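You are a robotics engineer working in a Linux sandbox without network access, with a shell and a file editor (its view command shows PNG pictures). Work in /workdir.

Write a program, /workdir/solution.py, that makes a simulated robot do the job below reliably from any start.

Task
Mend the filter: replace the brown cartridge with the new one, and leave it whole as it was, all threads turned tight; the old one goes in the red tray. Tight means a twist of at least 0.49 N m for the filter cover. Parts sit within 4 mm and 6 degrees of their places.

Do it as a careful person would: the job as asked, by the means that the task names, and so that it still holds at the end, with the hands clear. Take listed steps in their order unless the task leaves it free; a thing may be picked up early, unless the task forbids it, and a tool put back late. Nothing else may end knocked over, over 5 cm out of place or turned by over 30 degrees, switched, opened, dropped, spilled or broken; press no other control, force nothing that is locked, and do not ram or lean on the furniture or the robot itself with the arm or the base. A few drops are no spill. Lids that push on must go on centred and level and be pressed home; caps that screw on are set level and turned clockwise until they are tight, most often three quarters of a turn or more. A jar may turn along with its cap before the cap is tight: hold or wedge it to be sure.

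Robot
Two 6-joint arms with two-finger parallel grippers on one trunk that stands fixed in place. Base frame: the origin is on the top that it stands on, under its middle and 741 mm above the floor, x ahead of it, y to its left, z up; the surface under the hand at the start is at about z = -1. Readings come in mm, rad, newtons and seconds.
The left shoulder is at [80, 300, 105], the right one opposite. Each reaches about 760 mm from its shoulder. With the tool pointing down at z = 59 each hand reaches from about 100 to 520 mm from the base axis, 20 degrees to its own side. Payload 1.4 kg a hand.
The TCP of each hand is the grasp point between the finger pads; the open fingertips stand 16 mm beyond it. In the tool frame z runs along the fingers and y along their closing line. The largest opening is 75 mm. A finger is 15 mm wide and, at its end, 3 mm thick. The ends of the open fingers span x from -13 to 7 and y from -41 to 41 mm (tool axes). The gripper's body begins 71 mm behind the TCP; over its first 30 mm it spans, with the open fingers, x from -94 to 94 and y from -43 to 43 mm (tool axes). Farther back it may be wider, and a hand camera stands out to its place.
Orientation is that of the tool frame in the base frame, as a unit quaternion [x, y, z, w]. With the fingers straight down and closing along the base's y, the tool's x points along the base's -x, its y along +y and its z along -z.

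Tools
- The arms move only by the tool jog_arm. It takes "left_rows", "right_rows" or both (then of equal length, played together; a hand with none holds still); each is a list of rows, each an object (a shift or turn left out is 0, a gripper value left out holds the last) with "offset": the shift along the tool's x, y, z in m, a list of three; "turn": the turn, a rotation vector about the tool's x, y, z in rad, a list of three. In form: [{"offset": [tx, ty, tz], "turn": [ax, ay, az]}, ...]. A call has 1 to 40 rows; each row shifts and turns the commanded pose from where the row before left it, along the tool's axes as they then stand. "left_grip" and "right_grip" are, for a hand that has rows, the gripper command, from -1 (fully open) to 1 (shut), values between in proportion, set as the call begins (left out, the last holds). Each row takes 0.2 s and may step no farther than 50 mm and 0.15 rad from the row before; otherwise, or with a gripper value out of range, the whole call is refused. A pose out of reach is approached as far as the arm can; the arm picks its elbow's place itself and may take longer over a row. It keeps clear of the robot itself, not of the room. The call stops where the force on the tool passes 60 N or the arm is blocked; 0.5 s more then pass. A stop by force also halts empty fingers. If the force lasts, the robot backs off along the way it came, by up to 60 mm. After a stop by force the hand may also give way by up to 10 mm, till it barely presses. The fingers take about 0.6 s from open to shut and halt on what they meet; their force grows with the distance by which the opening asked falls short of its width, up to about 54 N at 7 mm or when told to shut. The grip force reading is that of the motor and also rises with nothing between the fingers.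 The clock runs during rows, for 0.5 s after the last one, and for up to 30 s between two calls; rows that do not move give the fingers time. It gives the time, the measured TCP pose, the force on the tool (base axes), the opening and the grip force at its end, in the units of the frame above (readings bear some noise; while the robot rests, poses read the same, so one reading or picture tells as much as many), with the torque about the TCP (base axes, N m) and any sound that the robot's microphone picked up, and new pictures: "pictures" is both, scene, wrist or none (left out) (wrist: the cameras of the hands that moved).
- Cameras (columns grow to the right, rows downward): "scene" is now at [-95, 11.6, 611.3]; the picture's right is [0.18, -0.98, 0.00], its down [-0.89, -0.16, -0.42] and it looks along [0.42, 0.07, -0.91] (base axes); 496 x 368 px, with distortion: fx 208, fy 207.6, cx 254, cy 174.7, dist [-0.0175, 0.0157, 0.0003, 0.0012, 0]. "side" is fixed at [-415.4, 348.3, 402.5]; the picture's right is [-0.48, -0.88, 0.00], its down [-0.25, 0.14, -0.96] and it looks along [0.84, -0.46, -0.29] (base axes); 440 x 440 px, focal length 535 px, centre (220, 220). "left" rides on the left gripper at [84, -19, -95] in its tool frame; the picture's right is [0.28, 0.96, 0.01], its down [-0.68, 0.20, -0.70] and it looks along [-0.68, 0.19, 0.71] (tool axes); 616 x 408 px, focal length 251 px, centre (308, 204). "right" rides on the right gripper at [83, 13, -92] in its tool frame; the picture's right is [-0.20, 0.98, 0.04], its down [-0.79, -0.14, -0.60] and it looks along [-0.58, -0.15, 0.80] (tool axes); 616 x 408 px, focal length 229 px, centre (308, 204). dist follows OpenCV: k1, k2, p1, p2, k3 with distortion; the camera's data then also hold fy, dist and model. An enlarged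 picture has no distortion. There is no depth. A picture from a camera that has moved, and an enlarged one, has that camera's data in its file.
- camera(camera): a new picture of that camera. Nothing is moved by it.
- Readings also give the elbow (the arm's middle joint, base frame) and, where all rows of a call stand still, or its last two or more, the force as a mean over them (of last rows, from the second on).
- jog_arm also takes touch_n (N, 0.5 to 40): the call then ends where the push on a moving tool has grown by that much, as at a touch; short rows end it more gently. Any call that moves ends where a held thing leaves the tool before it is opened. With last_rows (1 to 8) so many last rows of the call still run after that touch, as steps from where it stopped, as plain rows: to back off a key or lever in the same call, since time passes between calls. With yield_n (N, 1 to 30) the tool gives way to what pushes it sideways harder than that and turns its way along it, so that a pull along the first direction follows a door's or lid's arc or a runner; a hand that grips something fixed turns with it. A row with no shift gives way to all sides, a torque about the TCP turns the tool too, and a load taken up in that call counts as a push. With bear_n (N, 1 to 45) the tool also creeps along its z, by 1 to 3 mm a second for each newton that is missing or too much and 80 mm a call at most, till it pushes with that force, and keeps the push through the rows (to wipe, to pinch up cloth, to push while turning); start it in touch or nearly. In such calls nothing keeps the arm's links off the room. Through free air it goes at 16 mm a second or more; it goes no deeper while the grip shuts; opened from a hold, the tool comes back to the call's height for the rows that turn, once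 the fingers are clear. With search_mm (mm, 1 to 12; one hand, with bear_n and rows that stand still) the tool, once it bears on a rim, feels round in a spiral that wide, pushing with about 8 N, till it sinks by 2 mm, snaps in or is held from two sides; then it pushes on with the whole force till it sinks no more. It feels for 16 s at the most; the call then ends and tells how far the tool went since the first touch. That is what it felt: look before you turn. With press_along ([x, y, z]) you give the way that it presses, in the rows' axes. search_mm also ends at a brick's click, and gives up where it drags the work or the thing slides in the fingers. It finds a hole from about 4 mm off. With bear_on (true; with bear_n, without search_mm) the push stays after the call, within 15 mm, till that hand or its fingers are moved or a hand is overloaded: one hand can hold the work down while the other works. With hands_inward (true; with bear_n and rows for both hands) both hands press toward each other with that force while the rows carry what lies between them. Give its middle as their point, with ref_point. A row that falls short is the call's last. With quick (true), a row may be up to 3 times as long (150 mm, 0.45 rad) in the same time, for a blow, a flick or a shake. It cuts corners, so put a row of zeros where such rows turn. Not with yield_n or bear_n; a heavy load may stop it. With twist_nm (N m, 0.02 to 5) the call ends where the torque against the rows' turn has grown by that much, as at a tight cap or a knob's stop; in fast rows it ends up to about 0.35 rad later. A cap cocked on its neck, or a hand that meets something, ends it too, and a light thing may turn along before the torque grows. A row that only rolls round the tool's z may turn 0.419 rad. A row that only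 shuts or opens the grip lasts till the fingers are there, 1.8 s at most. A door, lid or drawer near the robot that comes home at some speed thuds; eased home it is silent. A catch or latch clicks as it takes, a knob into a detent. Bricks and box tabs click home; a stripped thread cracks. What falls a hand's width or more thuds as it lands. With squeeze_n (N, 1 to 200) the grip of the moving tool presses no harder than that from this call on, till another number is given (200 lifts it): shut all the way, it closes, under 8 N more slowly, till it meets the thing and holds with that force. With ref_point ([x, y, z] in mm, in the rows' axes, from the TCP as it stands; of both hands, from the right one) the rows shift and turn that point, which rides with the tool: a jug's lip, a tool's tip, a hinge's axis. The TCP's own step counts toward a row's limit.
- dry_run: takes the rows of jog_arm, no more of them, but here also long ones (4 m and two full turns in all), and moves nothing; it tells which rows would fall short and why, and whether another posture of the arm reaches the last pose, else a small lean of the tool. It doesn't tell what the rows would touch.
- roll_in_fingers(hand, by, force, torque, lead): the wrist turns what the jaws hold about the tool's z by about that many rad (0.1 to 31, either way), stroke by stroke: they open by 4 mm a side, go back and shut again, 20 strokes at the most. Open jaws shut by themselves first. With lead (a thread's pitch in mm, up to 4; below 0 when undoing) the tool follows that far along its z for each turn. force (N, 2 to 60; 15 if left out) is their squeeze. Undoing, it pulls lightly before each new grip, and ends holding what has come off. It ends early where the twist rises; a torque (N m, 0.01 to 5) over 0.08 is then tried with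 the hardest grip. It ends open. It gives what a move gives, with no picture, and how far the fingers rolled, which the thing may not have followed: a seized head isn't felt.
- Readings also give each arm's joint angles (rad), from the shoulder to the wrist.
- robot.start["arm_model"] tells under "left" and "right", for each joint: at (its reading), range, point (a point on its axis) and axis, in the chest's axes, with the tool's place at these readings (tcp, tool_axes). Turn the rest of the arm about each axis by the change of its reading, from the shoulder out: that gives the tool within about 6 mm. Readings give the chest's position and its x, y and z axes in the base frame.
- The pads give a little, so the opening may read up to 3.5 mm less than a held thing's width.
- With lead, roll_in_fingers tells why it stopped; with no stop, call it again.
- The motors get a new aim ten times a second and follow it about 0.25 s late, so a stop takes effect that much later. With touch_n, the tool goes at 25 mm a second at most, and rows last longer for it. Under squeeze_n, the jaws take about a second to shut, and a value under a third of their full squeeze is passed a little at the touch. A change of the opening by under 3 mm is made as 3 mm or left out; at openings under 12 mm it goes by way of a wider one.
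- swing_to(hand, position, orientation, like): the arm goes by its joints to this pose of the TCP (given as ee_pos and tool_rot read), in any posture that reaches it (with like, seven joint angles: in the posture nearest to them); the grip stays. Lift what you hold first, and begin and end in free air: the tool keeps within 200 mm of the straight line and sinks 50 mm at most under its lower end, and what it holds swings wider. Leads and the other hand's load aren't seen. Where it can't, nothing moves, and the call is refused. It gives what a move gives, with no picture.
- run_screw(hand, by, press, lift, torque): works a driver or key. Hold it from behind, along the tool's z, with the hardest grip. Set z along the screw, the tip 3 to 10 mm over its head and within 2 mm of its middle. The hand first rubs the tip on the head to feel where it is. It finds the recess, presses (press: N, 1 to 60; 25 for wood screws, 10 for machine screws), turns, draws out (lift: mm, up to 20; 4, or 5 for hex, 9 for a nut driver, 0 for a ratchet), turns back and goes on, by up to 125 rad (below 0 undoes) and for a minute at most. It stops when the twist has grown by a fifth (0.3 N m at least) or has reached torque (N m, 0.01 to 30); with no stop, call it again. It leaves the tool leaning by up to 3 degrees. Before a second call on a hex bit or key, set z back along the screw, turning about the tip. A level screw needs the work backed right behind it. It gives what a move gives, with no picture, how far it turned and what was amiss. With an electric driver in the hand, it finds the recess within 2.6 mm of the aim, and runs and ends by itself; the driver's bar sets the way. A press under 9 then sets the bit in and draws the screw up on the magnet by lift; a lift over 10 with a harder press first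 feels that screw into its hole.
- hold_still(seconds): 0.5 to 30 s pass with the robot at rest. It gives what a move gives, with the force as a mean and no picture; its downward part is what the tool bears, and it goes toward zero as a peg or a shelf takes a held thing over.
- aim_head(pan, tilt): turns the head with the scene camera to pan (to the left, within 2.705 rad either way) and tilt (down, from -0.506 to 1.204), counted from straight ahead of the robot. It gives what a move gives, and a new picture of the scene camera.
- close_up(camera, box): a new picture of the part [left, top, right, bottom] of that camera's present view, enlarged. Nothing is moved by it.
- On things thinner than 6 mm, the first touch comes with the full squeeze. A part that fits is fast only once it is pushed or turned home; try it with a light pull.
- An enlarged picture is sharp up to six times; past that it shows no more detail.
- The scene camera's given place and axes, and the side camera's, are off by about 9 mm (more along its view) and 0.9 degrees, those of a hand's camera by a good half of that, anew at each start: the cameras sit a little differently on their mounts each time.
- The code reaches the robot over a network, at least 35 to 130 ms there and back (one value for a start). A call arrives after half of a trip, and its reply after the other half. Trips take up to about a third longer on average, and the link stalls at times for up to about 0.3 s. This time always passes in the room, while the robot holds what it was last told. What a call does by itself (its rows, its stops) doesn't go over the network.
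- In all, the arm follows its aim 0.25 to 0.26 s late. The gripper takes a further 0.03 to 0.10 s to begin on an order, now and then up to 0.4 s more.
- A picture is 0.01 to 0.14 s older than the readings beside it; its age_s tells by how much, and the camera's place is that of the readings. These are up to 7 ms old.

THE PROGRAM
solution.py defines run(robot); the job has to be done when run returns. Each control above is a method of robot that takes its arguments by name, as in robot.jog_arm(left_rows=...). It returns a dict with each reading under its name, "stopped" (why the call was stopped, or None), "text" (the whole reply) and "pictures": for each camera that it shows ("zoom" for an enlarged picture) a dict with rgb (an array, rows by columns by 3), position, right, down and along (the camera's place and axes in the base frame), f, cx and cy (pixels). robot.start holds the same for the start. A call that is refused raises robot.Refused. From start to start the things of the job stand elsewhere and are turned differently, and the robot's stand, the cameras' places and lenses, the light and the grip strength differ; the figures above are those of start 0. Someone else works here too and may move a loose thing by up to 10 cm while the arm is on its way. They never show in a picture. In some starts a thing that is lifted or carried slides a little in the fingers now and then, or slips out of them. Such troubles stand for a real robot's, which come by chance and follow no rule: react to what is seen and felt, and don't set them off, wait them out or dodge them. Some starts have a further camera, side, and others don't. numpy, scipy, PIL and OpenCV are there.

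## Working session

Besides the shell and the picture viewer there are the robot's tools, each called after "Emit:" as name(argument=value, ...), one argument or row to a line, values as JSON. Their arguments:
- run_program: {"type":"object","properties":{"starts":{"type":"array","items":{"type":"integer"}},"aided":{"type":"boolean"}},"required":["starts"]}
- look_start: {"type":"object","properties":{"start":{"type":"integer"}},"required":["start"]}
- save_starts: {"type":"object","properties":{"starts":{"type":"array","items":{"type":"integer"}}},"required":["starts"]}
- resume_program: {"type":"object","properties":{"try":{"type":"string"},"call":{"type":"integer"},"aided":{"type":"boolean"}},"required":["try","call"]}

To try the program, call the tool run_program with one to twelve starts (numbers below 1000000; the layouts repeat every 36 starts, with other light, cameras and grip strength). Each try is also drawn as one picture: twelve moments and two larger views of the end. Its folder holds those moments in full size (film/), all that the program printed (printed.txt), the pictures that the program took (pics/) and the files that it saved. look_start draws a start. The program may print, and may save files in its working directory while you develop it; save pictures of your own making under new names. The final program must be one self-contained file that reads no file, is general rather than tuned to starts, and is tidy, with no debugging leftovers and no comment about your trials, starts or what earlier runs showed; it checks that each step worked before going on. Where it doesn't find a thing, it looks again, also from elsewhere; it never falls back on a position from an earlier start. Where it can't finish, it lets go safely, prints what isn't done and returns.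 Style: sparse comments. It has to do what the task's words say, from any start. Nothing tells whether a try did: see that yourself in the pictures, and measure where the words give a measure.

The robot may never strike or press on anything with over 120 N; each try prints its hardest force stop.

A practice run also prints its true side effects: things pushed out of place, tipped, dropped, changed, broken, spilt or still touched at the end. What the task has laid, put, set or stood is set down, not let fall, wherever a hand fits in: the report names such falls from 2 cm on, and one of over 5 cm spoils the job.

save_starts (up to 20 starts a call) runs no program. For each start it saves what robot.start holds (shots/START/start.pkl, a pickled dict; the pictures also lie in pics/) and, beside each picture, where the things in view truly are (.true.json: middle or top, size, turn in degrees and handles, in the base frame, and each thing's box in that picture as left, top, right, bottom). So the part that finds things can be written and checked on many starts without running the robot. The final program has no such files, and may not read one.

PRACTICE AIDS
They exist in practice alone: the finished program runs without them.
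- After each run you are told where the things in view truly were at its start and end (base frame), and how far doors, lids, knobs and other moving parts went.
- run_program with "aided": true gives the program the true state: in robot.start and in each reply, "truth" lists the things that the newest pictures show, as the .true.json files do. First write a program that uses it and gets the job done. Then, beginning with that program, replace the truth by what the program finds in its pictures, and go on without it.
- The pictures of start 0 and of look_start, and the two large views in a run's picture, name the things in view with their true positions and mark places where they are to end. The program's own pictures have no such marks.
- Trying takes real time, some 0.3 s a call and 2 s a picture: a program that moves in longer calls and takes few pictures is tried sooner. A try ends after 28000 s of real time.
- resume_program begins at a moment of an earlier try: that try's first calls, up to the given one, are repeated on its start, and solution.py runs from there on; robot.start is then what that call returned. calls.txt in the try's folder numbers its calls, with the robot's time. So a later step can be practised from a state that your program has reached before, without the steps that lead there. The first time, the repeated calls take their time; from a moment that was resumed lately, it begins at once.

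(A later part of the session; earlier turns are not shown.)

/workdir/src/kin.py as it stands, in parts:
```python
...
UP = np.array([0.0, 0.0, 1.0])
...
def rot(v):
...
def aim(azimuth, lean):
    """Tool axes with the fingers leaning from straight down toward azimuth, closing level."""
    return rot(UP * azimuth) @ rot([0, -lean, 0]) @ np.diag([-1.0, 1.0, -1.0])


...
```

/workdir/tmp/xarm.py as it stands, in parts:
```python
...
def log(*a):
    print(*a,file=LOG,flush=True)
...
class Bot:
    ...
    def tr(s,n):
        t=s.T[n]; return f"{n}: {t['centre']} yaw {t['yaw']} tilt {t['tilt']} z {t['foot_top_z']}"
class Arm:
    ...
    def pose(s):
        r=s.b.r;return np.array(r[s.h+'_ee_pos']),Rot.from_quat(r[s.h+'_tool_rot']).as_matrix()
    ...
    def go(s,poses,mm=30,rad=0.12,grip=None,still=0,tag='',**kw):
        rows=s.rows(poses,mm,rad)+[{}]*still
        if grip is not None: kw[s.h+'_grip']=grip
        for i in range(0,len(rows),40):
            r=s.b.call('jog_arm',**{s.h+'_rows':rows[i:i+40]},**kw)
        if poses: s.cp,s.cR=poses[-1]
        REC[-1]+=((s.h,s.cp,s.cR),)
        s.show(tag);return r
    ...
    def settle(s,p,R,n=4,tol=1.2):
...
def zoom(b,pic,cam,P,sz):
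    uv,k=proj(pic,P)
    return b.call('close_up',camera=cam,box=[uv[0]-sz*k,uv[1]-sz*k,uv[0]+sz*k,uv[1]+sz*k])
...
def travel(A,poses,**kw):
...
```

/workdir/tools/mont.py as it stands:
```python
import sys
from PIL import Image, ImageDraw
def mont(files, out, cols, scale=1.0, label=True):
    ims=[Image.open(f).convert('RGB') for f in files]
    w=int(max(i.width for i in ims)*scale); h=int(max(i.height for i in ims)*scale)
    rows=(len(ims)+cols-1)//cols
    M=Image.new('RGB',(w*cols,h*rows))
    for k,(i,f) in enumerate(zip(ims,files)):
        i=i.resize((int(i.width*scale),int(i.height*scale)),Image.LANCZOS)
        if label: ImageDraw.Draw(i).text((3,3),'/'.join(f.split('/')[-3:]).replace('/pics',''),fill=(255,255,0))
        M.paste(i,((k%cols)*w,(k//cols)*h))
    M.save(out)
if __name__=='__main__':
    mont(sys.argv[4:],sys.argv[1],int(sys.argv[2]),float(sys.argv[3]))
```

```bash
cd /workdir; d=$(ls -d runs/* | tail -1); grep -c pull $d/log.txt; tail -32 $d/log.txt | cut -c1-250; python3 tools/mont.py tmp/a.png 3 1.2 $d/pics/*zoom.png
```

```text
11
83 l  t 151.3 at [298.7 200.4 258. ] err [-1.3   0.4  -2.01] [0.7 1.7 2.2] dq [ 0.9  1.1 -1.   1.6  2.   2.4] F [0.1, -2.3, 4.5] [0.04, 0.11, 0.1] w 48.7 0.2 
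84 r above t 154.4 at [302.1 -29.3 203.6] err [ 0.1  -2.23  0.6 ] [-1.1  0.8  0.6] dq [-0.4  0.4 -0.9  1.2 -0.7 -1.1] F [2.3, 3.4, 3.8] [-0.05, 0.08, 0.08] w 48.7 0.1 
85 r grip t 155.8 at [302.7 -22.4 202.4] err [ 0.7   4.67 -0.6 ] [1.2 0.7 0.3] dq [-0.3  0.4 -0.4 -0.6 -1.3  0.1] F [1.76, 2.59, 3.08] [0.52, 0.42, 0.0] w 15.8 53.8 
86 r turn t 157.4 at [304.2 -24.8 203.1] err [ 3.34 -0.16 -2.3 ] [ 0.2  0.  -3.4] dq [ 0.4  0.9 -0.4  0.2  2.7  2.9] F [1.3, 2.8, 0.9] [0.58, -0.41, -0.18] w 15.7 54.1 
filter cover: [306.0, -27.0, 119.0] yaw 29.0 tilt 0 z [38.0, 200.0]
87 r turn t 158.9 at [305.3 -26.4 202.2] err [ 4.94  1.09 -3.2 ] [-0.1 -0.6 -2.4] dq [ 0.5  0.2  0.8 -1.8  2.5  1.6] F [1.3, 5.3, -4.3] [-0.62, 0.39, -0.23] w 15.8 53.8 
filter cover: [306.0, -27.0, 120.0] yaw 60.0 tilt 0 z [39.0, 201.0]
88 r turn t 160.5 at [306.8 -27.5 199.2] err [ 5.46  2.72 -6.2 ] [-0.6 -1.5 -1.3] dq [ 0.7 -0.1  1.6 -3.   2.3  1.2] F [-4.7, 3.5, -7.1] [-0.32, 0.05, -0.19] w 15.7 54.1 
filter cover: [306.0, -27.0, 120.0] yaw 90.0 tilt 0 z [39.0, 201.0]
89 r pull t 161.6 at [307.2 -27.4 199.9] err [  0.4   0.1 -24.3] [-1.5  0.7  1.7] dq [ 0.   1.2  3.4 -1.7 -0.3 -2.3] F [-6.42, 0.82, -16.86] [0.69, -0.53, 0.07] w 15.7 54.2 
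filter cover: [306.0, -27.0, 120.0] yaw 92.0 tilt 0 z [39.0, 201.0]
90 r back t 162.4 at [306.8 -27.3 199.3] err [0.  0.2 0.1] [-0.8  0.3  1.2] dq [ 0.   1.2 -1.7  2.2 -0.2 -1.5] F [5.5, 2.6, 5.9] [-0.67, 0.16, 0.16] w 15.8 53.8 
91 r open t 163.8 at [307.2 -26.6 199. ] err [ 0.4  0.9 -0.2] [-0.7  0.2  1. ] dq [ 0.1  1.1 -1.5  1.6 -0.1 -1.2] F [4.42, 2.23, 3.87] [-0.1, 0.07, 0.09] w 48.7 0.1 
92 r  t 167.1 at [ 306.7 -225.2  268.9] err [6.7 4.8 8.9] [ 0.4 -1.9  2.7] dq [-0.1  0.8 -1.8 -0.7 -1.7 -2.1] F [1.7, 1.5, 5.0] [0.03, -0.12, 0.08] w 48.7 0.2 
93 l above t 170.1 at [304.6 -16.7 196.5] err [-1.26  6.3  -3.5 ] [2.2 2.3 1.6] dq [-0.3  0.8 -1.3  3.1  0.9  1.2] F [3.3, -1.6, 2.5] [0.11, 0.05, 0.1] w 48.7 0.1 
94 l grip t 171.7 at [309.  -19.8 198.9] err [ 3.14  3.2  -1.1 ] [1.4 0.8 1.6] dq [-0.3  0.7 -1.2  1.6  1.2  0.9] F [4.47, -1.51, 1.99] [0.22, 0.33, -0.07] w 15.7 53.9 
95 l turn t 173.4 at [308.3 -19.6 198.4] err [ 3.21 -0.35 -3.5 ] [ 1.4  0.6 -1.8] dq [-0.8  1.7 -1.7  1.7 -1.6 -2.1] F [2.8, -1.8, 2.3] [-0.42, -0.32, -0.14] w 15.7 54.2 
filter cover: [306.0, -27.0, 120.0] yaw 122.0 tilt 0 z [39.0, 201.0]
96 l turn t 175.0 at [304.4 -17.  199.5] err [ 2.99  3.69 -2.4 ] [ 1.  -0.4 -1.7] dq [-0.9 -0.5  1.1 -1.  -1.2 -2.7] F [0.5, 5.3, -3.6] [0.04, -0.02, -0.08] w 15.7 54.3 
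filter cover: [304.0, -25.0, 121.0] yaw 151.0 tilt 2 z [39.0, 204.0]
97 l turn t 176.6 at [304.3 -19.  200.8] err [ 5.39  4.75 -1.1 ] [ 1.6  0.6 -1.6] dq [-1.2 -0.3  0.5 -1.  -1.  -3.6] F [0.1, 7.5, -5.4] [-0.02, -0.06, -0.08] w 15.7 54.2 
filter cover: [304.0, -26.0, 121.0] yaw -179.0 tilt 1 z [38.0, 203.0]
98 l pull t 177.7 at [303.8 -19.4 224.2] err [-0.5 -0.4 -1.6] [-0.2  0.9  0.3] dq [-0.2  0.4 -0.5  0.6 -0.8  0.5] F [-1.55, 5.28, -6.07] [-0.09, -0.08, 0.04] w 15.7 53.6 
filter cover: [301.0, -29.0, 144.0] yaw -179.0 tilt 1 z [62.0, 226.0]
100 l up t 179.7 at [310.5 -18.5 224.7] err [  0.05   1.64 -21.1 ] [4.  3.3 2.3] dq [ 0.3  3.4 -1.5  3.6  1.6  2.1] F [2.8, -5.4, 1.3] [0.09, 0.06, 0.06] w 15.7 53.7 
filter cover: [303.0, -22.0, 146.0] yaw 138.0 tilt 4 z [60.0, 231.0]
101 l up t 181.1 at [309.2 -19.9 270.3] err [ -1.25   0.24 -10.5 ] [1.2 1.4 0.5] dq [0.1 0.7 0.7 0.6 0.1 0.7] F [-4.0, 3.3, -7.8] [-0.12, -0.07, 0.08] w 15.7 53.7 
filter cover: [304.0, -28.0, 192.0] yaw 136.0 tilt 1 z [110.0, 274.0] brown cartridge: [304.0, -26.0, 81.0] yaw -60.0 tilt 0 z [19.0, 144.0] yellow guide plug: [303.0, -26.0, 147.0] yaw -59.0 tilt 0 z [134.0, 161.0]
103 l up t 182.7 at [309.  -19.3 312.6] err [-1.45  0.84 -8.2 ] [0.9 1.2 0.5] dq [0.1 0.1 1.1 0.3 0.1 0.7] F [-3.0, 4.3, -9.8] [-0.07, -0.02, 0.07] w 15.7 53.7 
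filter cover: [304.0, -28.0, 235.0] yaw 136.0 tilt 1 z [153.0, 317.0] brown cartridge: [304.0, -26.0, 81.0] yaw -60.0 tilt 0 z [19.0, 144.0] yellow guide plug: [303.0, -26.0, 147.0] yaw -59.0 tilt 0 z [134.0, 161.0]
105 l up t 184.3 at [312.9 -23.7 365.5] err [ 2.45 -3.56 -0.3 ] [-0.3  0.2  0.4] dq [-0.   2.1 -3.4  1.2  0.   0.5] F [-2.6, 2.2, -4.9] [-0.1, -0.09, 0.05] w 15.7 53.8 
filter cover: [309.0, -36.0, 289.0] yaw 136.0 tilt 1 z [207.0, 372.0] brown cartridge: [304.0, -26.0, 81.0] yaw -60.0 tilt 0 z [19.0, 144.0] yellow guide plug: [303.0, -26.0, 147.0] yaw -59.0 tilt 0 z [134.0, 161.0]
```

View /workdir/tmp/a.png

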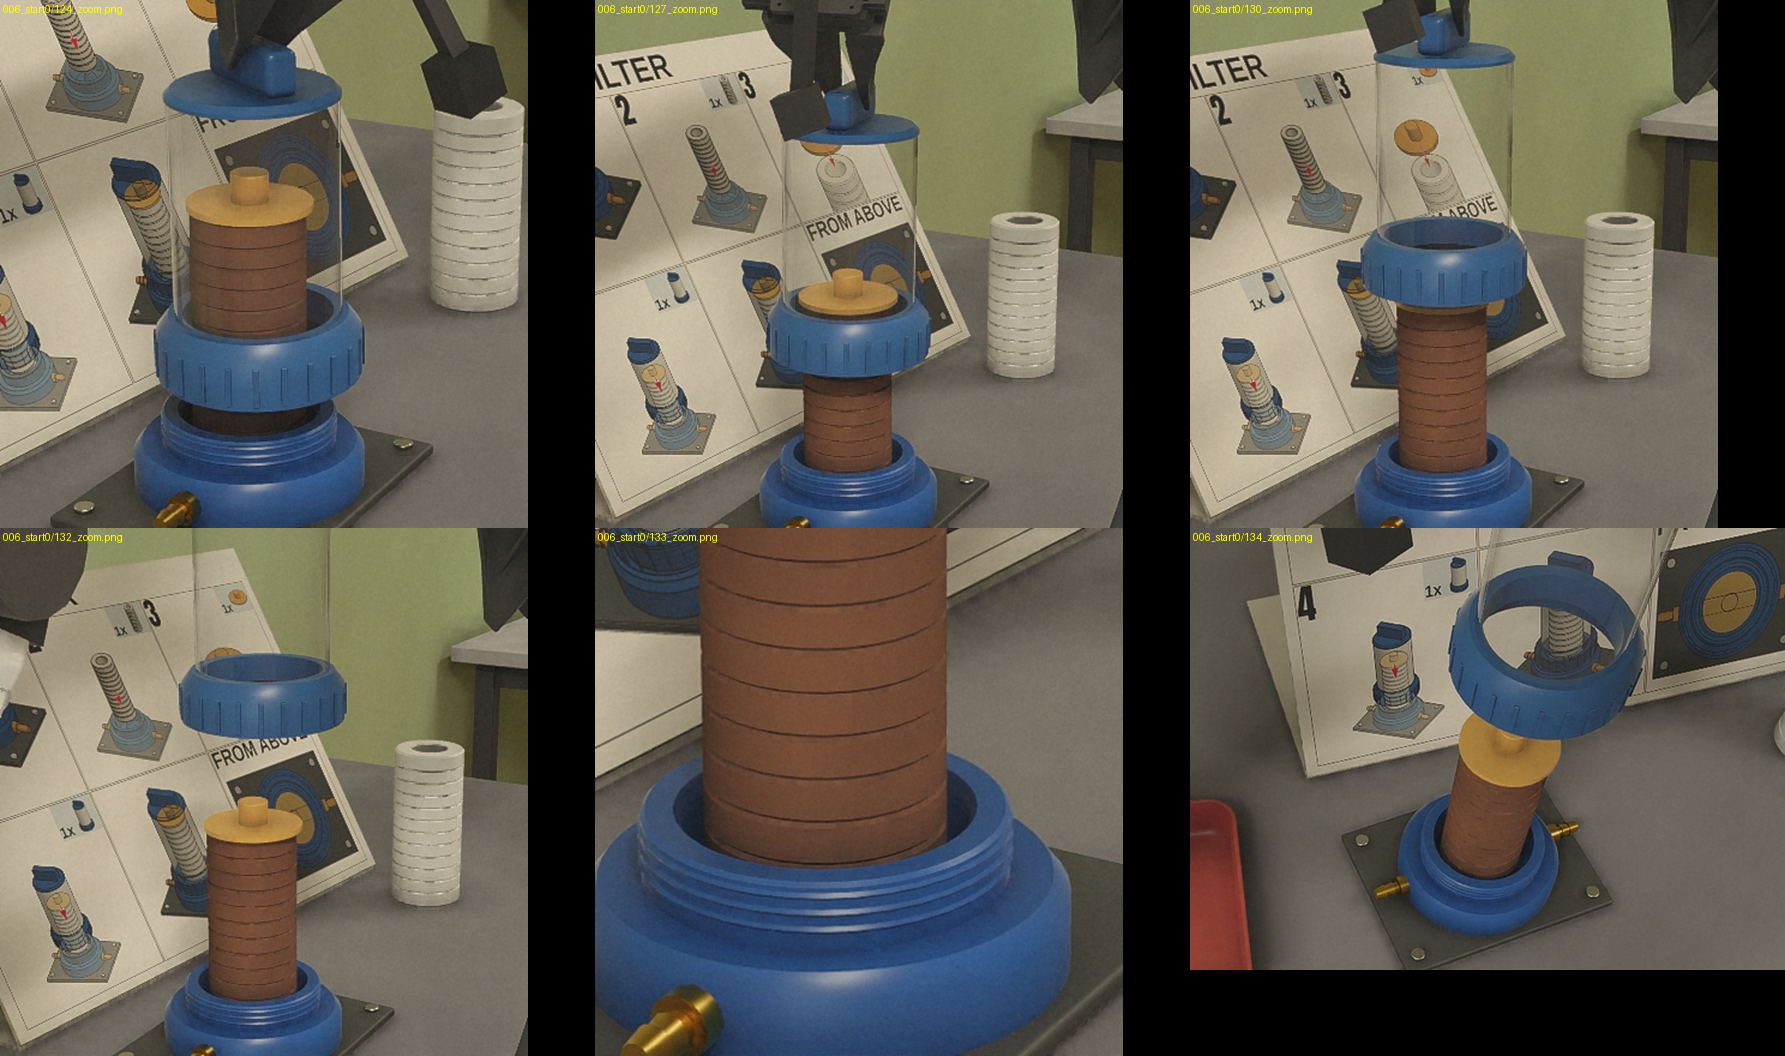

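```bash
cd /workdir
cat > tools/xbuild.py <<'EOF'
import sys,pickle,base64,os
src=open('src/kin.py').read()+open('tmp/xarm.py').read()
st=None
if len(sys.argv)>2:
    d='runs/'+sys.argv[2]; s,REC=pickle.load(open(d+'/rec.pkl','rb'))
    prev=pickle.load(open(d+'/st.pkl','rb')) if os.path.exists(d+'/st.pkl') else None
    st=prev or {'start':{k:v for k,v in s.items() if k!='pictures'},'pics':{c:{k:v for k,v in p.items() if k!='rgb'} for c,p in s['pictures'].items()},'cmd':{},'T':{t['name']:t for t in s['truth']},'n':0}
    for e in REC[:int(sys.argv[3])-st['n']]:
        if len(e)>3: st['cmd'][e[3][0]]=e[3][1:]
        for t in e[2].get('truth',[]): st['T'][t['name']]=t
    st['n']=int(sys.argv[3])
src+=f"import base64\nST=pickle.loads(base64.b64decode({base64.b64encode(pickle.dumps(st))!r}))\npickle.dump(ST,open('st.pkl','wb'))\n"
src+='''
def arms(b):
    if ST is None: return Arm(b,'left'),Arm(b,'right'),b.robot.start['pictures']
    b.T={**ST['T'],**b.T};b.n=ST['n']
    A=[Arm(b,h,ST['start']) for h in ('left','right')]
    for a in A:
        if a.h in ST['cmd']: a.cp,a.cR=ST['cmd'][a.h]
    return A[0],A[1],ST['pics']
'''
open('solution.py','w').write(src+open(sys.argv[1]).read())
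EOF
cat > tmp/e4.py <<'EOF'
def main(b):
    L,R,S=arms(b);c=np.array([306,-27,-1.])
    L.go([(np.array([400,150,365.]),rot(UP*0.35)@L.cR)]);log(b.tr('filter cover'))
    az=np.radians(48);Rg=aim(az,np.radians(35));u=np.array([np.cos(az),np.sin(az),0])
    off=np.array([0,5,5])
    p=np.array([303,-26,165.])-6*u+off
    travel(R,[(p+[0,0,40],Rg),(p+[0,0,6],Rg)],grip=-0.3);R.settle(p,Rg,2)
    R.go([],still=3,grip=1,squeeze_n=25,pictures='wrist');log(b.tr('yellow guide plug'),b.tr('brown cartridge'))
    zoom(b,S['side'],'side',c+[0,0,150],60)
    p0,R0=R.pose()
    R.go([(p0+[0,0,40],R0)],mm=6);log(b.tr('yellow guide plug'),b.tr('brown cartridge'))
    zoom(b,S['side'],'side',c+[0,0,170],60)
    travel(R,[(p0+[0,0,160],aim(az+0.6,np.radians(100)))])
    zoom(b,S['side'],'side',p0+[0,0,160],60)
    travel(R,[(np.array([200,-100,200]),R0),(np.array([200,-100,60]),R0)])
    for k in range(6):
        R.go([(np.array([200,-100,45-4*k]),R0)],mm=6);log(b.tr('yellow guide plug'))
    R.go([],still=3,grip=-0.3);
    R.go([(np.array([200,-100,120]),R0)],pictures='both');log(b.tr('yellow guide plug'))
    Rg=aim(az,np.radians(45))
    p=np.array([304,-26,130.])-6*u+off
    travel(R,[(np.array([200,-100,200]),R0),(p+[0,0,60],Rg),(p+[0,0,6],Rg)],grip=-1);R.settle(p,Rg,2)
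    R.go([],still=3,grip=1,squeeze_n=200,pictures='wrist');log(b.tr('brown cartridge'))
    zoom(b,S['side'],'side',c+[0,0,130],80)
    p0,R0=R.pose()
    R.go([(p0+[0,0,80],R0)],mm=8);log(b.tr('brown cartridge'))
    R.go([(p0+[40,-100,80],R0)],pictures='wrist');log(b.tr('brown cartridge'))
    zoom(b,S['scene'],'scene',c+[0,0,30],60)
    for d in ([0,0,0],[5,0,0],[0,7,0],[-8,0,0]):
        R.go([(p0+[0,0,80],R0),(p0+d+[0,0,40],R0)]);R.settle(p0+d+[0,0,35],R0,2);log(b.tr('brown cartridge'))
        pc,Rc=R.cp,R.cR
        for dz in (20,35,50,60):
            R.go([(pc-[0,0,dz],Rc)],mm=6);log(b.tr('brown cartridge'))
EOF
python3 tools/xbuild.py tmp/e4.py 006_start0 108
```

```text
(no output)
```

Emit:
resume_program(
  try="006_start0",
  call=108,
  aided=true,
)

```text
start 0: the program ran to its end; ended at 258 s after 55 calls; force stops 0; side effects: wr cartridge old is still touched; wr filter cover is still touched; picture: runs/007_start0/film.png
truly, at the start (base frame, mm): cartridge middle [473.0, -272.0, 61.0], turned -99.0 degrees; yellow guide plug middle [306.0, -27.0, 147.0], turned -58.0 degrees; filter cover middle [306.0, -27.0, 110.0], turned -58.0 degrees; brown cartridge middle [306.0, -27.0, 81.0], turned -58.0 degrees; scrap top [215.0, 205.0, 3.0], turned -73.0 degrees; red tray middle [215.0, 205.0, 16.0], turned -73.0 degrees; leaflet middle [542.0, -39.0, 132.0], turned -64.0 degrees
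truly, at the end (base frame, mm): cartridge middle [473.0, -272.0, 61.0], turned -99.0 degrees; yellow guide plug middle [205.0, -98.0, 12.0], turned -59.0 degrees; filter cover middle [396.0, 145.0, 267.0], turned 156.0 degrees; brown cartridge middle [302.0, -26.0, 82.0], turned -60.0 degrees; scrap top [215.0, 205.0, 3.0], turned -73.0 degrees; leaflet middle [542.0, -39.0, 132.0], turned -64.0 degrees; red tray middle [215.0, 205.0, 16.0], turned -73.0 degrees
```

```bash
cd /workdir; d=$(ls -d runs/* | tail -1); echo $d; grep -v "settle" $d/log.txt | sed -e 's/ dq \[[^]]*\]//' -e 's/ t [0-9.]* / /' | cut -c1-200; python3 tools/mont.py tmp/a.png 4 0.8 $d/pics/*zoom.png $(ls $d/pics/*right.png | tail -4)
```

```text
runs/007_start0
109 l  at [400.4 148.7 343.4] err [  0.4  -1.3 -21.6] [2.5 5.  1. ] F [4.0, -3.1, 5.3] [0.04, 0.11, 0.1] w 15.7 54.5 
filter cover: [396.0, 146.0, 268.0] yaw 157.0 tilt 4 z [182.0, 353.0]
110 r  at [294.5 -30.7 178.8] err [-4.48 -5.24  2.81] [-0.8  0.7  1.1] F [1.2, 1.3, 2.8] [-0.08, 0.08, 0.1] w 48.7 0.0 
113 r  at [297.9 -27.7 169.6] err [ 4.74  2.22 15.06] [ 2.1 -2.   0.7] F [0.59, -0.95, 1.87] [0.04, -0.01, 0.06] w 16.7 26.8 
yellow guide plug: [304.0, -27.0, 148.0] yaw -59.0 tilt 0 z [134.0, 161.0] brown cartridge: [304.0, -26.0, 81.0] yaw -60.0 tilt 0 z [19.0, 144.0]
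115 r  at [297.5 -30.  212.2] err [-0.4 -2.3  2.6] [ 0.7 -0.6 -0. ] F [-2.8, -4.7, -3.8] [0.08, -0.04, 0.04] w 16.7 26.2 
yellow guide plug: [303.0, -28.0, 190.0] yaw -59.0 tilt 1 z [176.0, 204.0] brown cartridge: [304.0, -27.0, 81.0] yaw -60.0 tilt 0 z [19.0, 144.0]
117 r  at [305.2 -26.3 327.1] err [ 7.3  1.4 -2.5] [-1.   1.2 -1. ] F [3.1, 3.2, 2.5] [-0.05, 0.02, -0.08] w 16.7 26.1 
119 r  at [ 195.4 -105.7   58. ] err [-4.6 -5.7 -2. ] [-1.9  2.4  0. ] F [1.3, 3.8, 1.3] [-0.04, 0.13, -0.04] w 16.7 26.0 
120 r  at [ 198.5 -100.7   49.3] err [-1.5 -0.7  4.3] [0.2 1.  0.2] F [-0.3, 1.6, 1.8] [-0.04, 0.13, 0.0] w 16.7 25.6 
yellow guide plug: [204.0, -101.0, 27.0] yaw -59.0 tilt 1 z [13.0, 41.0]
121 r  at [ 198.5 -100.1   46.3] err [-1.5 -0.1  5.3] [0.4 0.8 0.2] F [-1.7, 0.8, 1.7] [-0.04, 0.11, -0.02] w 16.7 26.6 
yellow guide plug: [204.0, -100.0, 24.0] yaw -59.0 tilt 0 z [10.0, 38.0]
122 r  at [198.9 -99.4  44.6] err [-1.1  0.6  7.6] [0.8 0.5 0.2] F [0.4, 0.4, 4.1] [0.0, 0.1, 0.02] w 16.7 26.7 
yellow guide plug: [204.0, -100.0, 22.0] yaw -59.0 tilt 0 z [8.0, 36.0]
123 r  at [ 198.5 -100.    40. ] err [-1.5  0.   7. ] [0.7 0.7 0.2] F [-0.9, -0.8, 3.8] [-0.07, 0.1, 0.01] w 16.7 26.3 
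yellow guide plug: [204.0, -100.0, 18.0] yaw -59.0 tilt 0 z [4.0, 31.0]
124 r  at [198.6 -99.3  35.7] err [-1.4  0.7  6.7] [0.7 0.7 0.2] F [-0.2, 0.0, 2.7] [-0.07, 0.13, 0.0] w 16.7 26.5 
yellow guide plug: [204.0, -100.0, 13.0] yaw -59.0 tilt 0 z [0.0, 27.0]
125 r  at [199.6 -98.   35.1] err [-0.4  2.  10.1] [1.2 0.2 0.3] F [-1.3, -1.1, 4.4] [-0.03, 0.16, 0.0] w 16.7 25.9 
yellow guide plug: [205.0, -98.0, 13.0] yaw -59.0 tilt 1 z [-1.0, 27.0]
126 r  at [199.9 -97.5  35.2] err [-0.1  2.5 10.2] [1.5 0.2 0.3] F [0.29, 0.77, -0.09] [0.0, -0.04, -0.01] w 48.7 0.1 
127 r  at [203.4 -95.7 114.3] err [ 3.4  4.3 -5.7] [0.9 0.1 0.2] F [1.5, 0.4, -3.0] [0.12, 0.01, 0.02] w 48.7 0.1 
yellow guide plug: [205.0, -98.0, 12.0] yaw -59.0 tilt 0 z [-1.0, 26.0]
128 r  at [295.5 -30.  146.3] err [-4.49 -4.54  5.3 ] [-1.   0.5 -0.6] F [0.1, 2.1, 2.2] [-0.07, 0.09, -0.07] w 74.6 0.0 
131 r  at [298.2 -26.7 133.6] err [ 2.91  2.93 13.26] [ 2.2 -1.7  0.9] F [-0.75, -0.99, 0.89] [0.06, 0.02, 0.05] w 53.4 53.7 
brown cartridge: [304.0, -27.0, 82.0] yaw -60.0 tilt 0 z [19.0, 144.0]
133 r  at [297.9 -30.2 210. ] err [-0.3 -3.5 -3.6] [-0.2  0.1 -0.1] F [-1.6, -3.4, -4.9] [0.1, 0.0, -0.02] w 53.4 54.2 
brown cartridge: [303.0, -29.0, 157.0] yaw -60.0 tilt 0 z [95.0, 220.0]
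134 r  at [ 347.2 -127.3  214.3] err [ 9.  -0.6  0.7] [-0.7 -0.1 -1.9] F [4.7, 2.6, 0.9] [0.04, -0.08, -0.11] w 53.4 53.5 
brown cartridge: [351.0, -123.0, 164.0] yaw -62.0 tilt 0 z [102.0, 227.0]
136 r  at [292.2 -36.1 172.1] err [-6.  -9.4 -1.5] [-2.   1.4  1.1] F [2.6, 0.5, 2.7] [-0.07, 0.07, 0.1] w 53.4 53.4 
brown cartridge: [301.0, -29.0, 115.0] yaw -60.0 tilt 1 z [52.0, 178.0]
139 r  at [295.8 -28.  149.6] err [ 3.49 -0.29 13.99] [ 1.3 -1.2  0.2] F [0.7, 0.5, 2.3] [-0.03, -0.01, 0.06] w 53.4 54.1 
brown cartridge: [301.0, -29.0, 97.0] yaw -60.0 tilt 1 z [34.0, 161.0]
140 r  at [297.9 -26.1 138.6] err [ 5.59  1.61 17.99] [ 1.9 -1.8  0.1] F [1.7, -0.7, 2.9] [0.02, 0.01, 0.04] w 53.4 53.9 
brown cartridge: [304.0, -27.0, 87.0] yaw -60.0 tilt 1 z [24.0, 150.0]
141 r  at [299.  -24.7 133.4] err [ 6.69  3.01 27.79] [ 2.5 -2.5  0. ] F [1.6, -1.1, 12.5] [-0.4, 0.51, 0.04] w 53.4 53.9 
brown cartridge: [306.0, -25.0, 82.0] yaw -60.0 tilt 1 z [19.0, 145.0]
142 r  at [299.6 -23.6 132.5] err [ 7.29  4.11 36.89] [ 3.6 -3.2 -0.2] F [-2.8, -4.0, 15.5] [-0.32, 0.58, 0.05] w 53.4 53.4 
brown cartridge: [306.0, -25.0, 82.0] yaw -60.0 tilt 1 z [19.0, 145.0]
143 r  at [296.4 -32.7 178.3] err [-6.8 -6.   4.7] [-1.3  1.2 -0.5] F [-1.2, 0.1, 1.4] [-0.04, 0.11, -0.06] w 53.4 53.5 
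brown cartridge: [303.0, -32.0, 107.0] yaw -59.0 tilt 4 z [42.0, 172.0]
146 r  at [298.3 -29.1 153.7] err [ 5.06  4.09 14.7 ] [ 1.7 -1.7 -0.3] F [2.1, 3.3, 2.8] [0.01, -0.01, -0.04] w 53.4 53.4 
brown cartridge: [303.0, -30.0, 102.0] yaw -59.0 tilt 2 z [38.0, 166.0]
147 r  at [299.6 -27.4 141.9] err [ 6.36  5.79 17.9 ] [ 2.4 -2.1 -0.3] F [1.8, 2.2, 3.7] [0.05, -0.02, -0.06] w 53.4 53.1 
brown cartridge: [305.0, -28.0, 90.0] yaw -59.0 tilt 1 z [27.0, 154.0]
148 r  at [300.7 -26.3 133.4] err [ 7.46  6.89 24.4 ] [ 2.9 -2.7 -0.3] F [-0.1, 0.7, 7.4] [-0.06, 0.19, -0.01] w 53.4 53.9 
brown cartridge: [306.0, -26.0, 82.0] yaw -59.0 tilt 1 z [19.0, 145.0]
149 r  at [300.6 -25.8 132.9] err [ 7.36  7.39 33.9 ] [ 3.7 -3.2 -0.2] F [-1.1, -1.0, 14.0] [-0.33, 0.61, -0.02] w 53.4 53.1 
brown cartridge: [306.0, -25.0, 82.0] yaw -59.0 tilt 1 z [19.0, 145.0]
150 r  at [292.6 -29.6 176.9] err [-5.6 -9.9  3.3] [-1.4  0.9  0.8] F [0.5, -0.2, 2.1] [-0.08, 0.04, 0.1] w 53.4 52.8 
brown cartridge: [298.0, -26.0, 112.0] yaw -59.0 tilt 4 z [47.0, 177.0]
153 r  at [298.  -23.9 149.3] err [ 3.    3.84 14.92] [ 1.4 -1.9  0.3] F [1.4, 1.5, 2.0] [0.02, -0.04, 0.06] w 53.4 53.8 
brown cartridge: [301.0, -25.0, 98.0] yaw -60.0 tilt 4 z [33.0, 163.0]
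154 r  at [300.3 -22.1 139.1] err [ 5.3   5.64 19.72] [ 2.1 -2.6  0.3] F [0.4, 1.2, 2.7] [0.02, -0.05, 0.0] w 53.4 53.5 
brown cartridge: [304.0, -23.0, 87.0] yaw -60.0 tilt 3 z [23.0, 152.0]
155 r  at [301.2 -21.2 134. ] err [ 6.2   6.54 29.62] [ 2.4 -3.1  0.2] F [-1.2, -0.8, 12.1] [-0.28, 0.26, -0.04] w 53.3 53.3 
brown cartridge: [306.0, -22.0, 83.0] yaw -60.0 tilt 3 z [18.0, 147.0]
156 r  at [300.1 -22.1 133.1] err [ 5.1   5.64 38.72] [ 3.1 -3.5  0.2] F [-3.8, -2.9, 15.2] [-0.32, 0.43, 0.02] w 53.4 53.6 
brown cartridge: [306.0, -23.0, 82.0] yaw -60.0 tilt 2 z [19.0, 146.0]
157 r  at [289.  -35.5 167.4] err [-1.2 -8.8 -6.2] [-3.   2.2 -0.4] F [3.2, 2.2, 2.2] [-0.06, 0.06, 0.01] w 53.3 52.7 
brown cartridge: [291.0, -32.0, 112.0] yaw -59.0 tilt 4 z [47.0, 177.0]
160 r  at [287.9 -26.6 158.2] err [ 7.52  1.9  13.39] [ 0.9 -1.6 -0. ] F [3.2, 2.7, 5.6] [-0.13, 0.13, 0.05] w 53.3 53.3 
brown cartridge: [293.0, -29.0, 106.0] yaw -59.0 tilt 3 z [42.0, 170.0]
161 r  at [291.6 -25.2 148.6] err [11.22  3.3  18.79] [ 2.2 -3.2 -0.6] F [2.7, 1.2, 2.4] [0.08, -0.15, 0.0] w 53.3 53.5 
brown cartridge: [299.0, -27.0, 97.0] yaw -60.0 tilt 2 z [33.0, 160.0]
162 r  at [293.3 -23.9 139.4] err [12.92  4.6  24.59] [ 2.6 -3.9 -0.7] F [2.3, 0.7, 4.5] [0.0, -0.14, -0.01] w 53.3 53.2 
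brown cartridge: [301.0, -25.0, 88.0] yaw -60.0 tilt 2 z [24.0, 152.0]
163 r  at [293.9 -24.2 134. ] err [13.52  4.3  29.19] [ 2.8 -4.2 -0.8] F [1.8, 0.2, 8.0] [-0.17, 0.14, -0.01] w 53.3 53.3 
brown cartridge: [302.0, -26.0, 82.0] yaw -60.0 tilt 2 z [18.0, 146.0]
```

View /workdir/tmp/a.png

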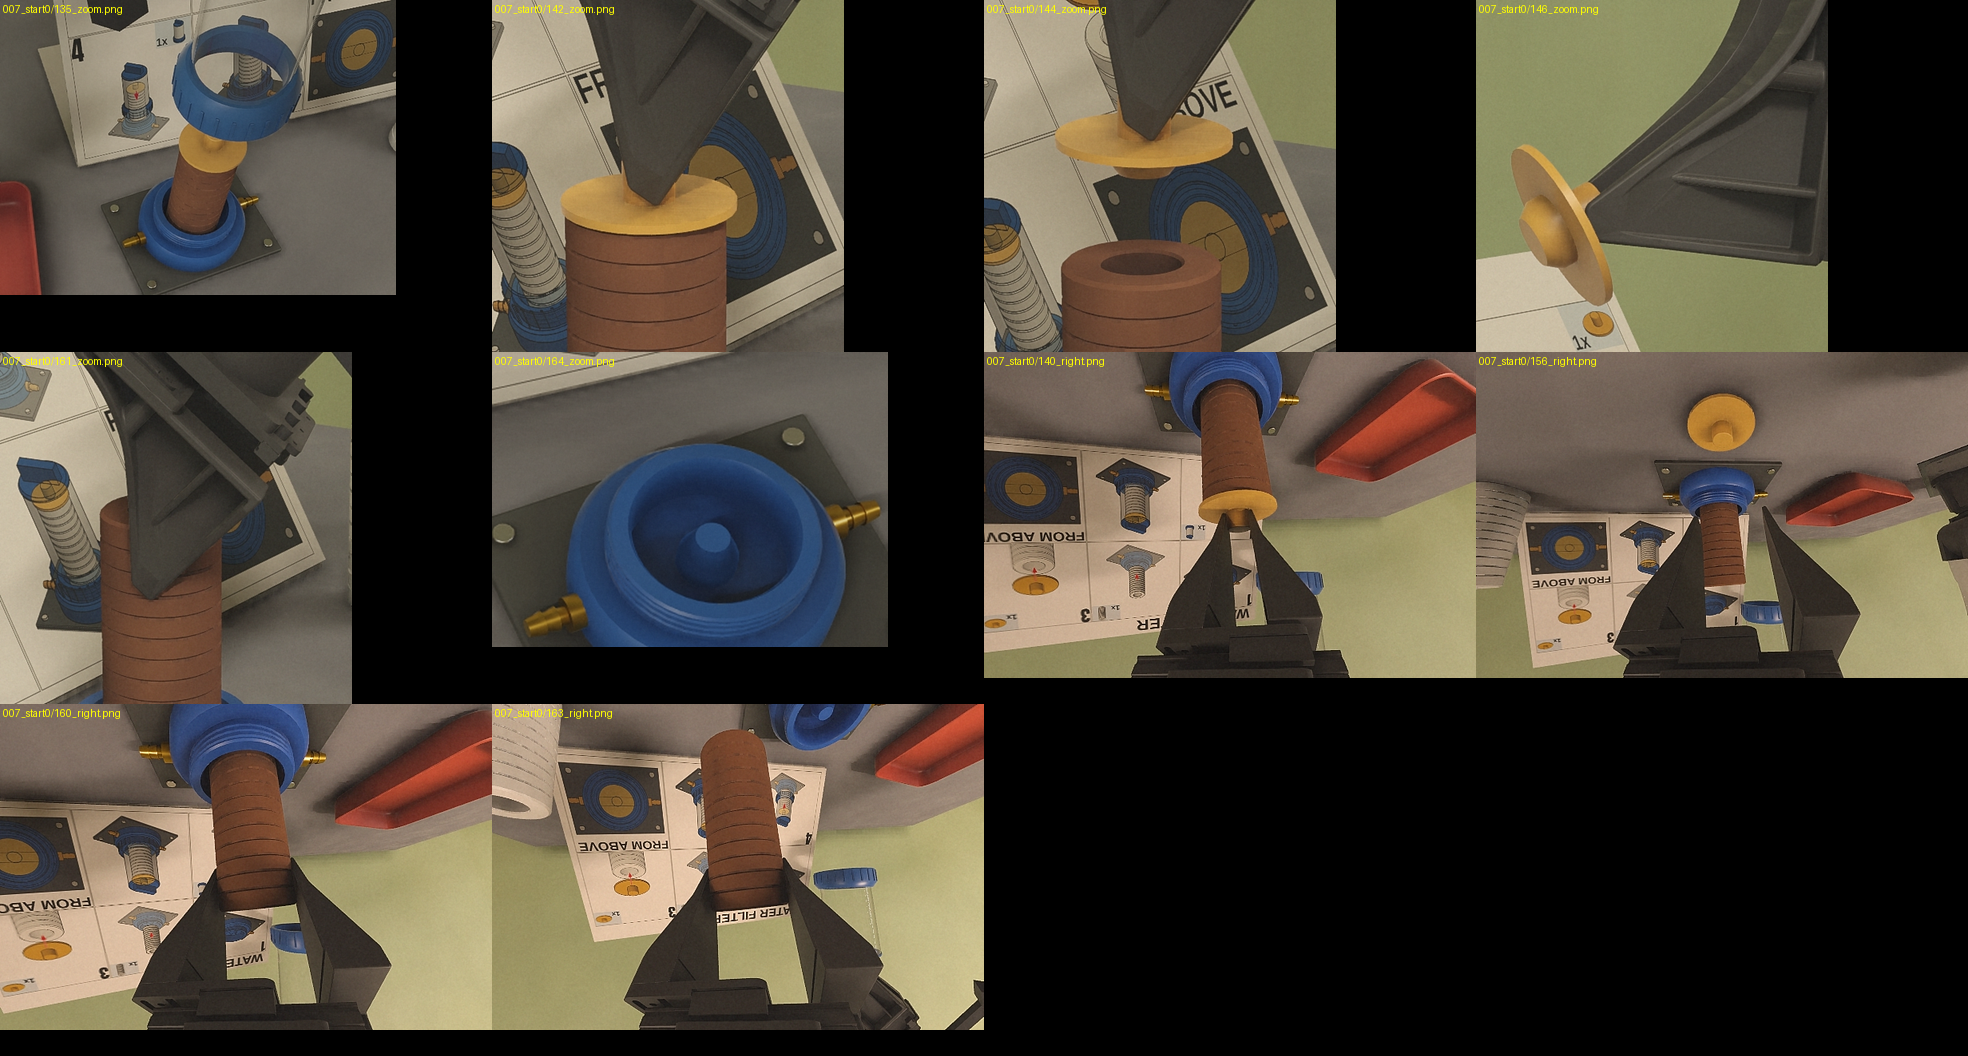

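```bash
cd /workdir
cat > tmp/e5.py <<'EOF'
def main(b):
    L,Rt,S=arms(b);c=np.array([306,-27,110.])
    R0=L.cR;p0=np.array([311,-19,200.])
    L.go([(p0+[0,0,135],R0)]);L.settle(p0+[0,0,130],R0,2);log(b.tr('filter cover'))
    pc,Rc=L.cp,L.cR
    for dz in (40,80,110,125,140):
        L.go([(pc-[0,0,dz],Rc)],mm=8);log(b.tr('filter cover'))
    lean=np.radians(50)
    def gp(az,dz=0):
        return np.array([c[0]-4*np.cos(az),c[1]-4*np.sin(az),top-1+dz]),aim(az,lean)
    park={'left':(np.array([300,200,260.]),aim(-0.5,0.7)),'right':(np.array([300,-230,260.]),aim(0.4,0.7))}
    az=np.radians(-44)
    for k in range(18):
        A=(L,Rt)[k%2]; end=np.radians((-90,0)[k%2])
        top=b.T['filter cover']['foot_top_z'][1]+(0,4)[k%2]
        if k:
            travel(A,[gp(az,40),gp(az)],tag='above')
            A.go([],still=3,grip=1,tag='grip')
        p0,R0=A.pose()
        low=b.T['filter cover']['foot_top_z'][0]<=30
        n=9 if low else 1; tight=0
        for j in range(n+8*low):
            if j>=n and not tight: break
            r=A.go([(c+rot(UP*a)@(p0-c)+[0,0,-6],rot(UP*a)@R0) for a in np.linspace((end-az)*j/n,(end-az)*(j+1)/n,18//n+1)[1:]],tag='turn')
            log(b.tr('filter cover'))
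            if r[A.h+'_torque'][2]>0.5: tight+=1
        if tight: break
        p0,R0=A.pose()
        if k<5:
            A.go([(p0+[0,0,14],R0)],tag='pull',still=2);log(b.tr('filter cover'))
            A.go([(p0-[0,0,8],R0)],tag='back')
        A.go([(p0,R0)],still=2,grip=-0.3,tag='open')
        travel(A,[(p0+[0,0,40],R0),park[A.h]])
        az=np.radians(b.T['filter cover']['yaw']); mid=np.radians((90,0)[k%2]); az=(az-mid+np.pi/2)%np.pi-np.pi/2+mid
EOF
python3 tools/xbuild.py tmp/e5.py 006_start0 108
```

```text
(no output)
```

Emit:
resume_program(
  try="006_start0",
  call=108,
  aided=true,
)

```text
start 0: the program ran to its end; ended at 359 s after 85 calls; force stops 0; side effects: wr filter cover is still touched; picture: runs/008_start0/film.png
truly, at the start (base frame, mm): cartridge middle [473.0, -272.0, 61.0], turned -99.0 degrees; yellow guide plug middle [306.0, -27.0, 147.0], turned -58.0 degrees; filter cover middle [306.0, -27.0, 110.0], turned -58.0 degrees; brown cartridge middle [306.0, -27.0, 81.0], turned -58.0 degrees; scrap top [215.0, 205.0, 3.0], turned -73.0 degrees; red tray middle [215.0, 205.0, 16.0], turned -73.0 degrees; leaflet middle [542.0, -39.0, 132.0], turned -64.0 degrees
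truly, at the end (base frame, mm): cartridge middle [473.0, -272.0, 61.0], turned -99.0 degrees; yellow guide plug middle [303.0, -25.0, 148.0], turned -59.0 degrees; filter cover middle [306.0, -27.0, 110.0], turned -45.0 degrees; brown cartridge middle [305.0, -26.0, 81.0], turned -61.0 degrees; scrap top [215.0, 205.0, 3.0], turned -73.0 degrees; leaflet middle [542.0, -39.0, 132.0], turned -64.0 degrees; red tray middle [215.0, 205.0, 16.0], turned -73.0 degrees
```

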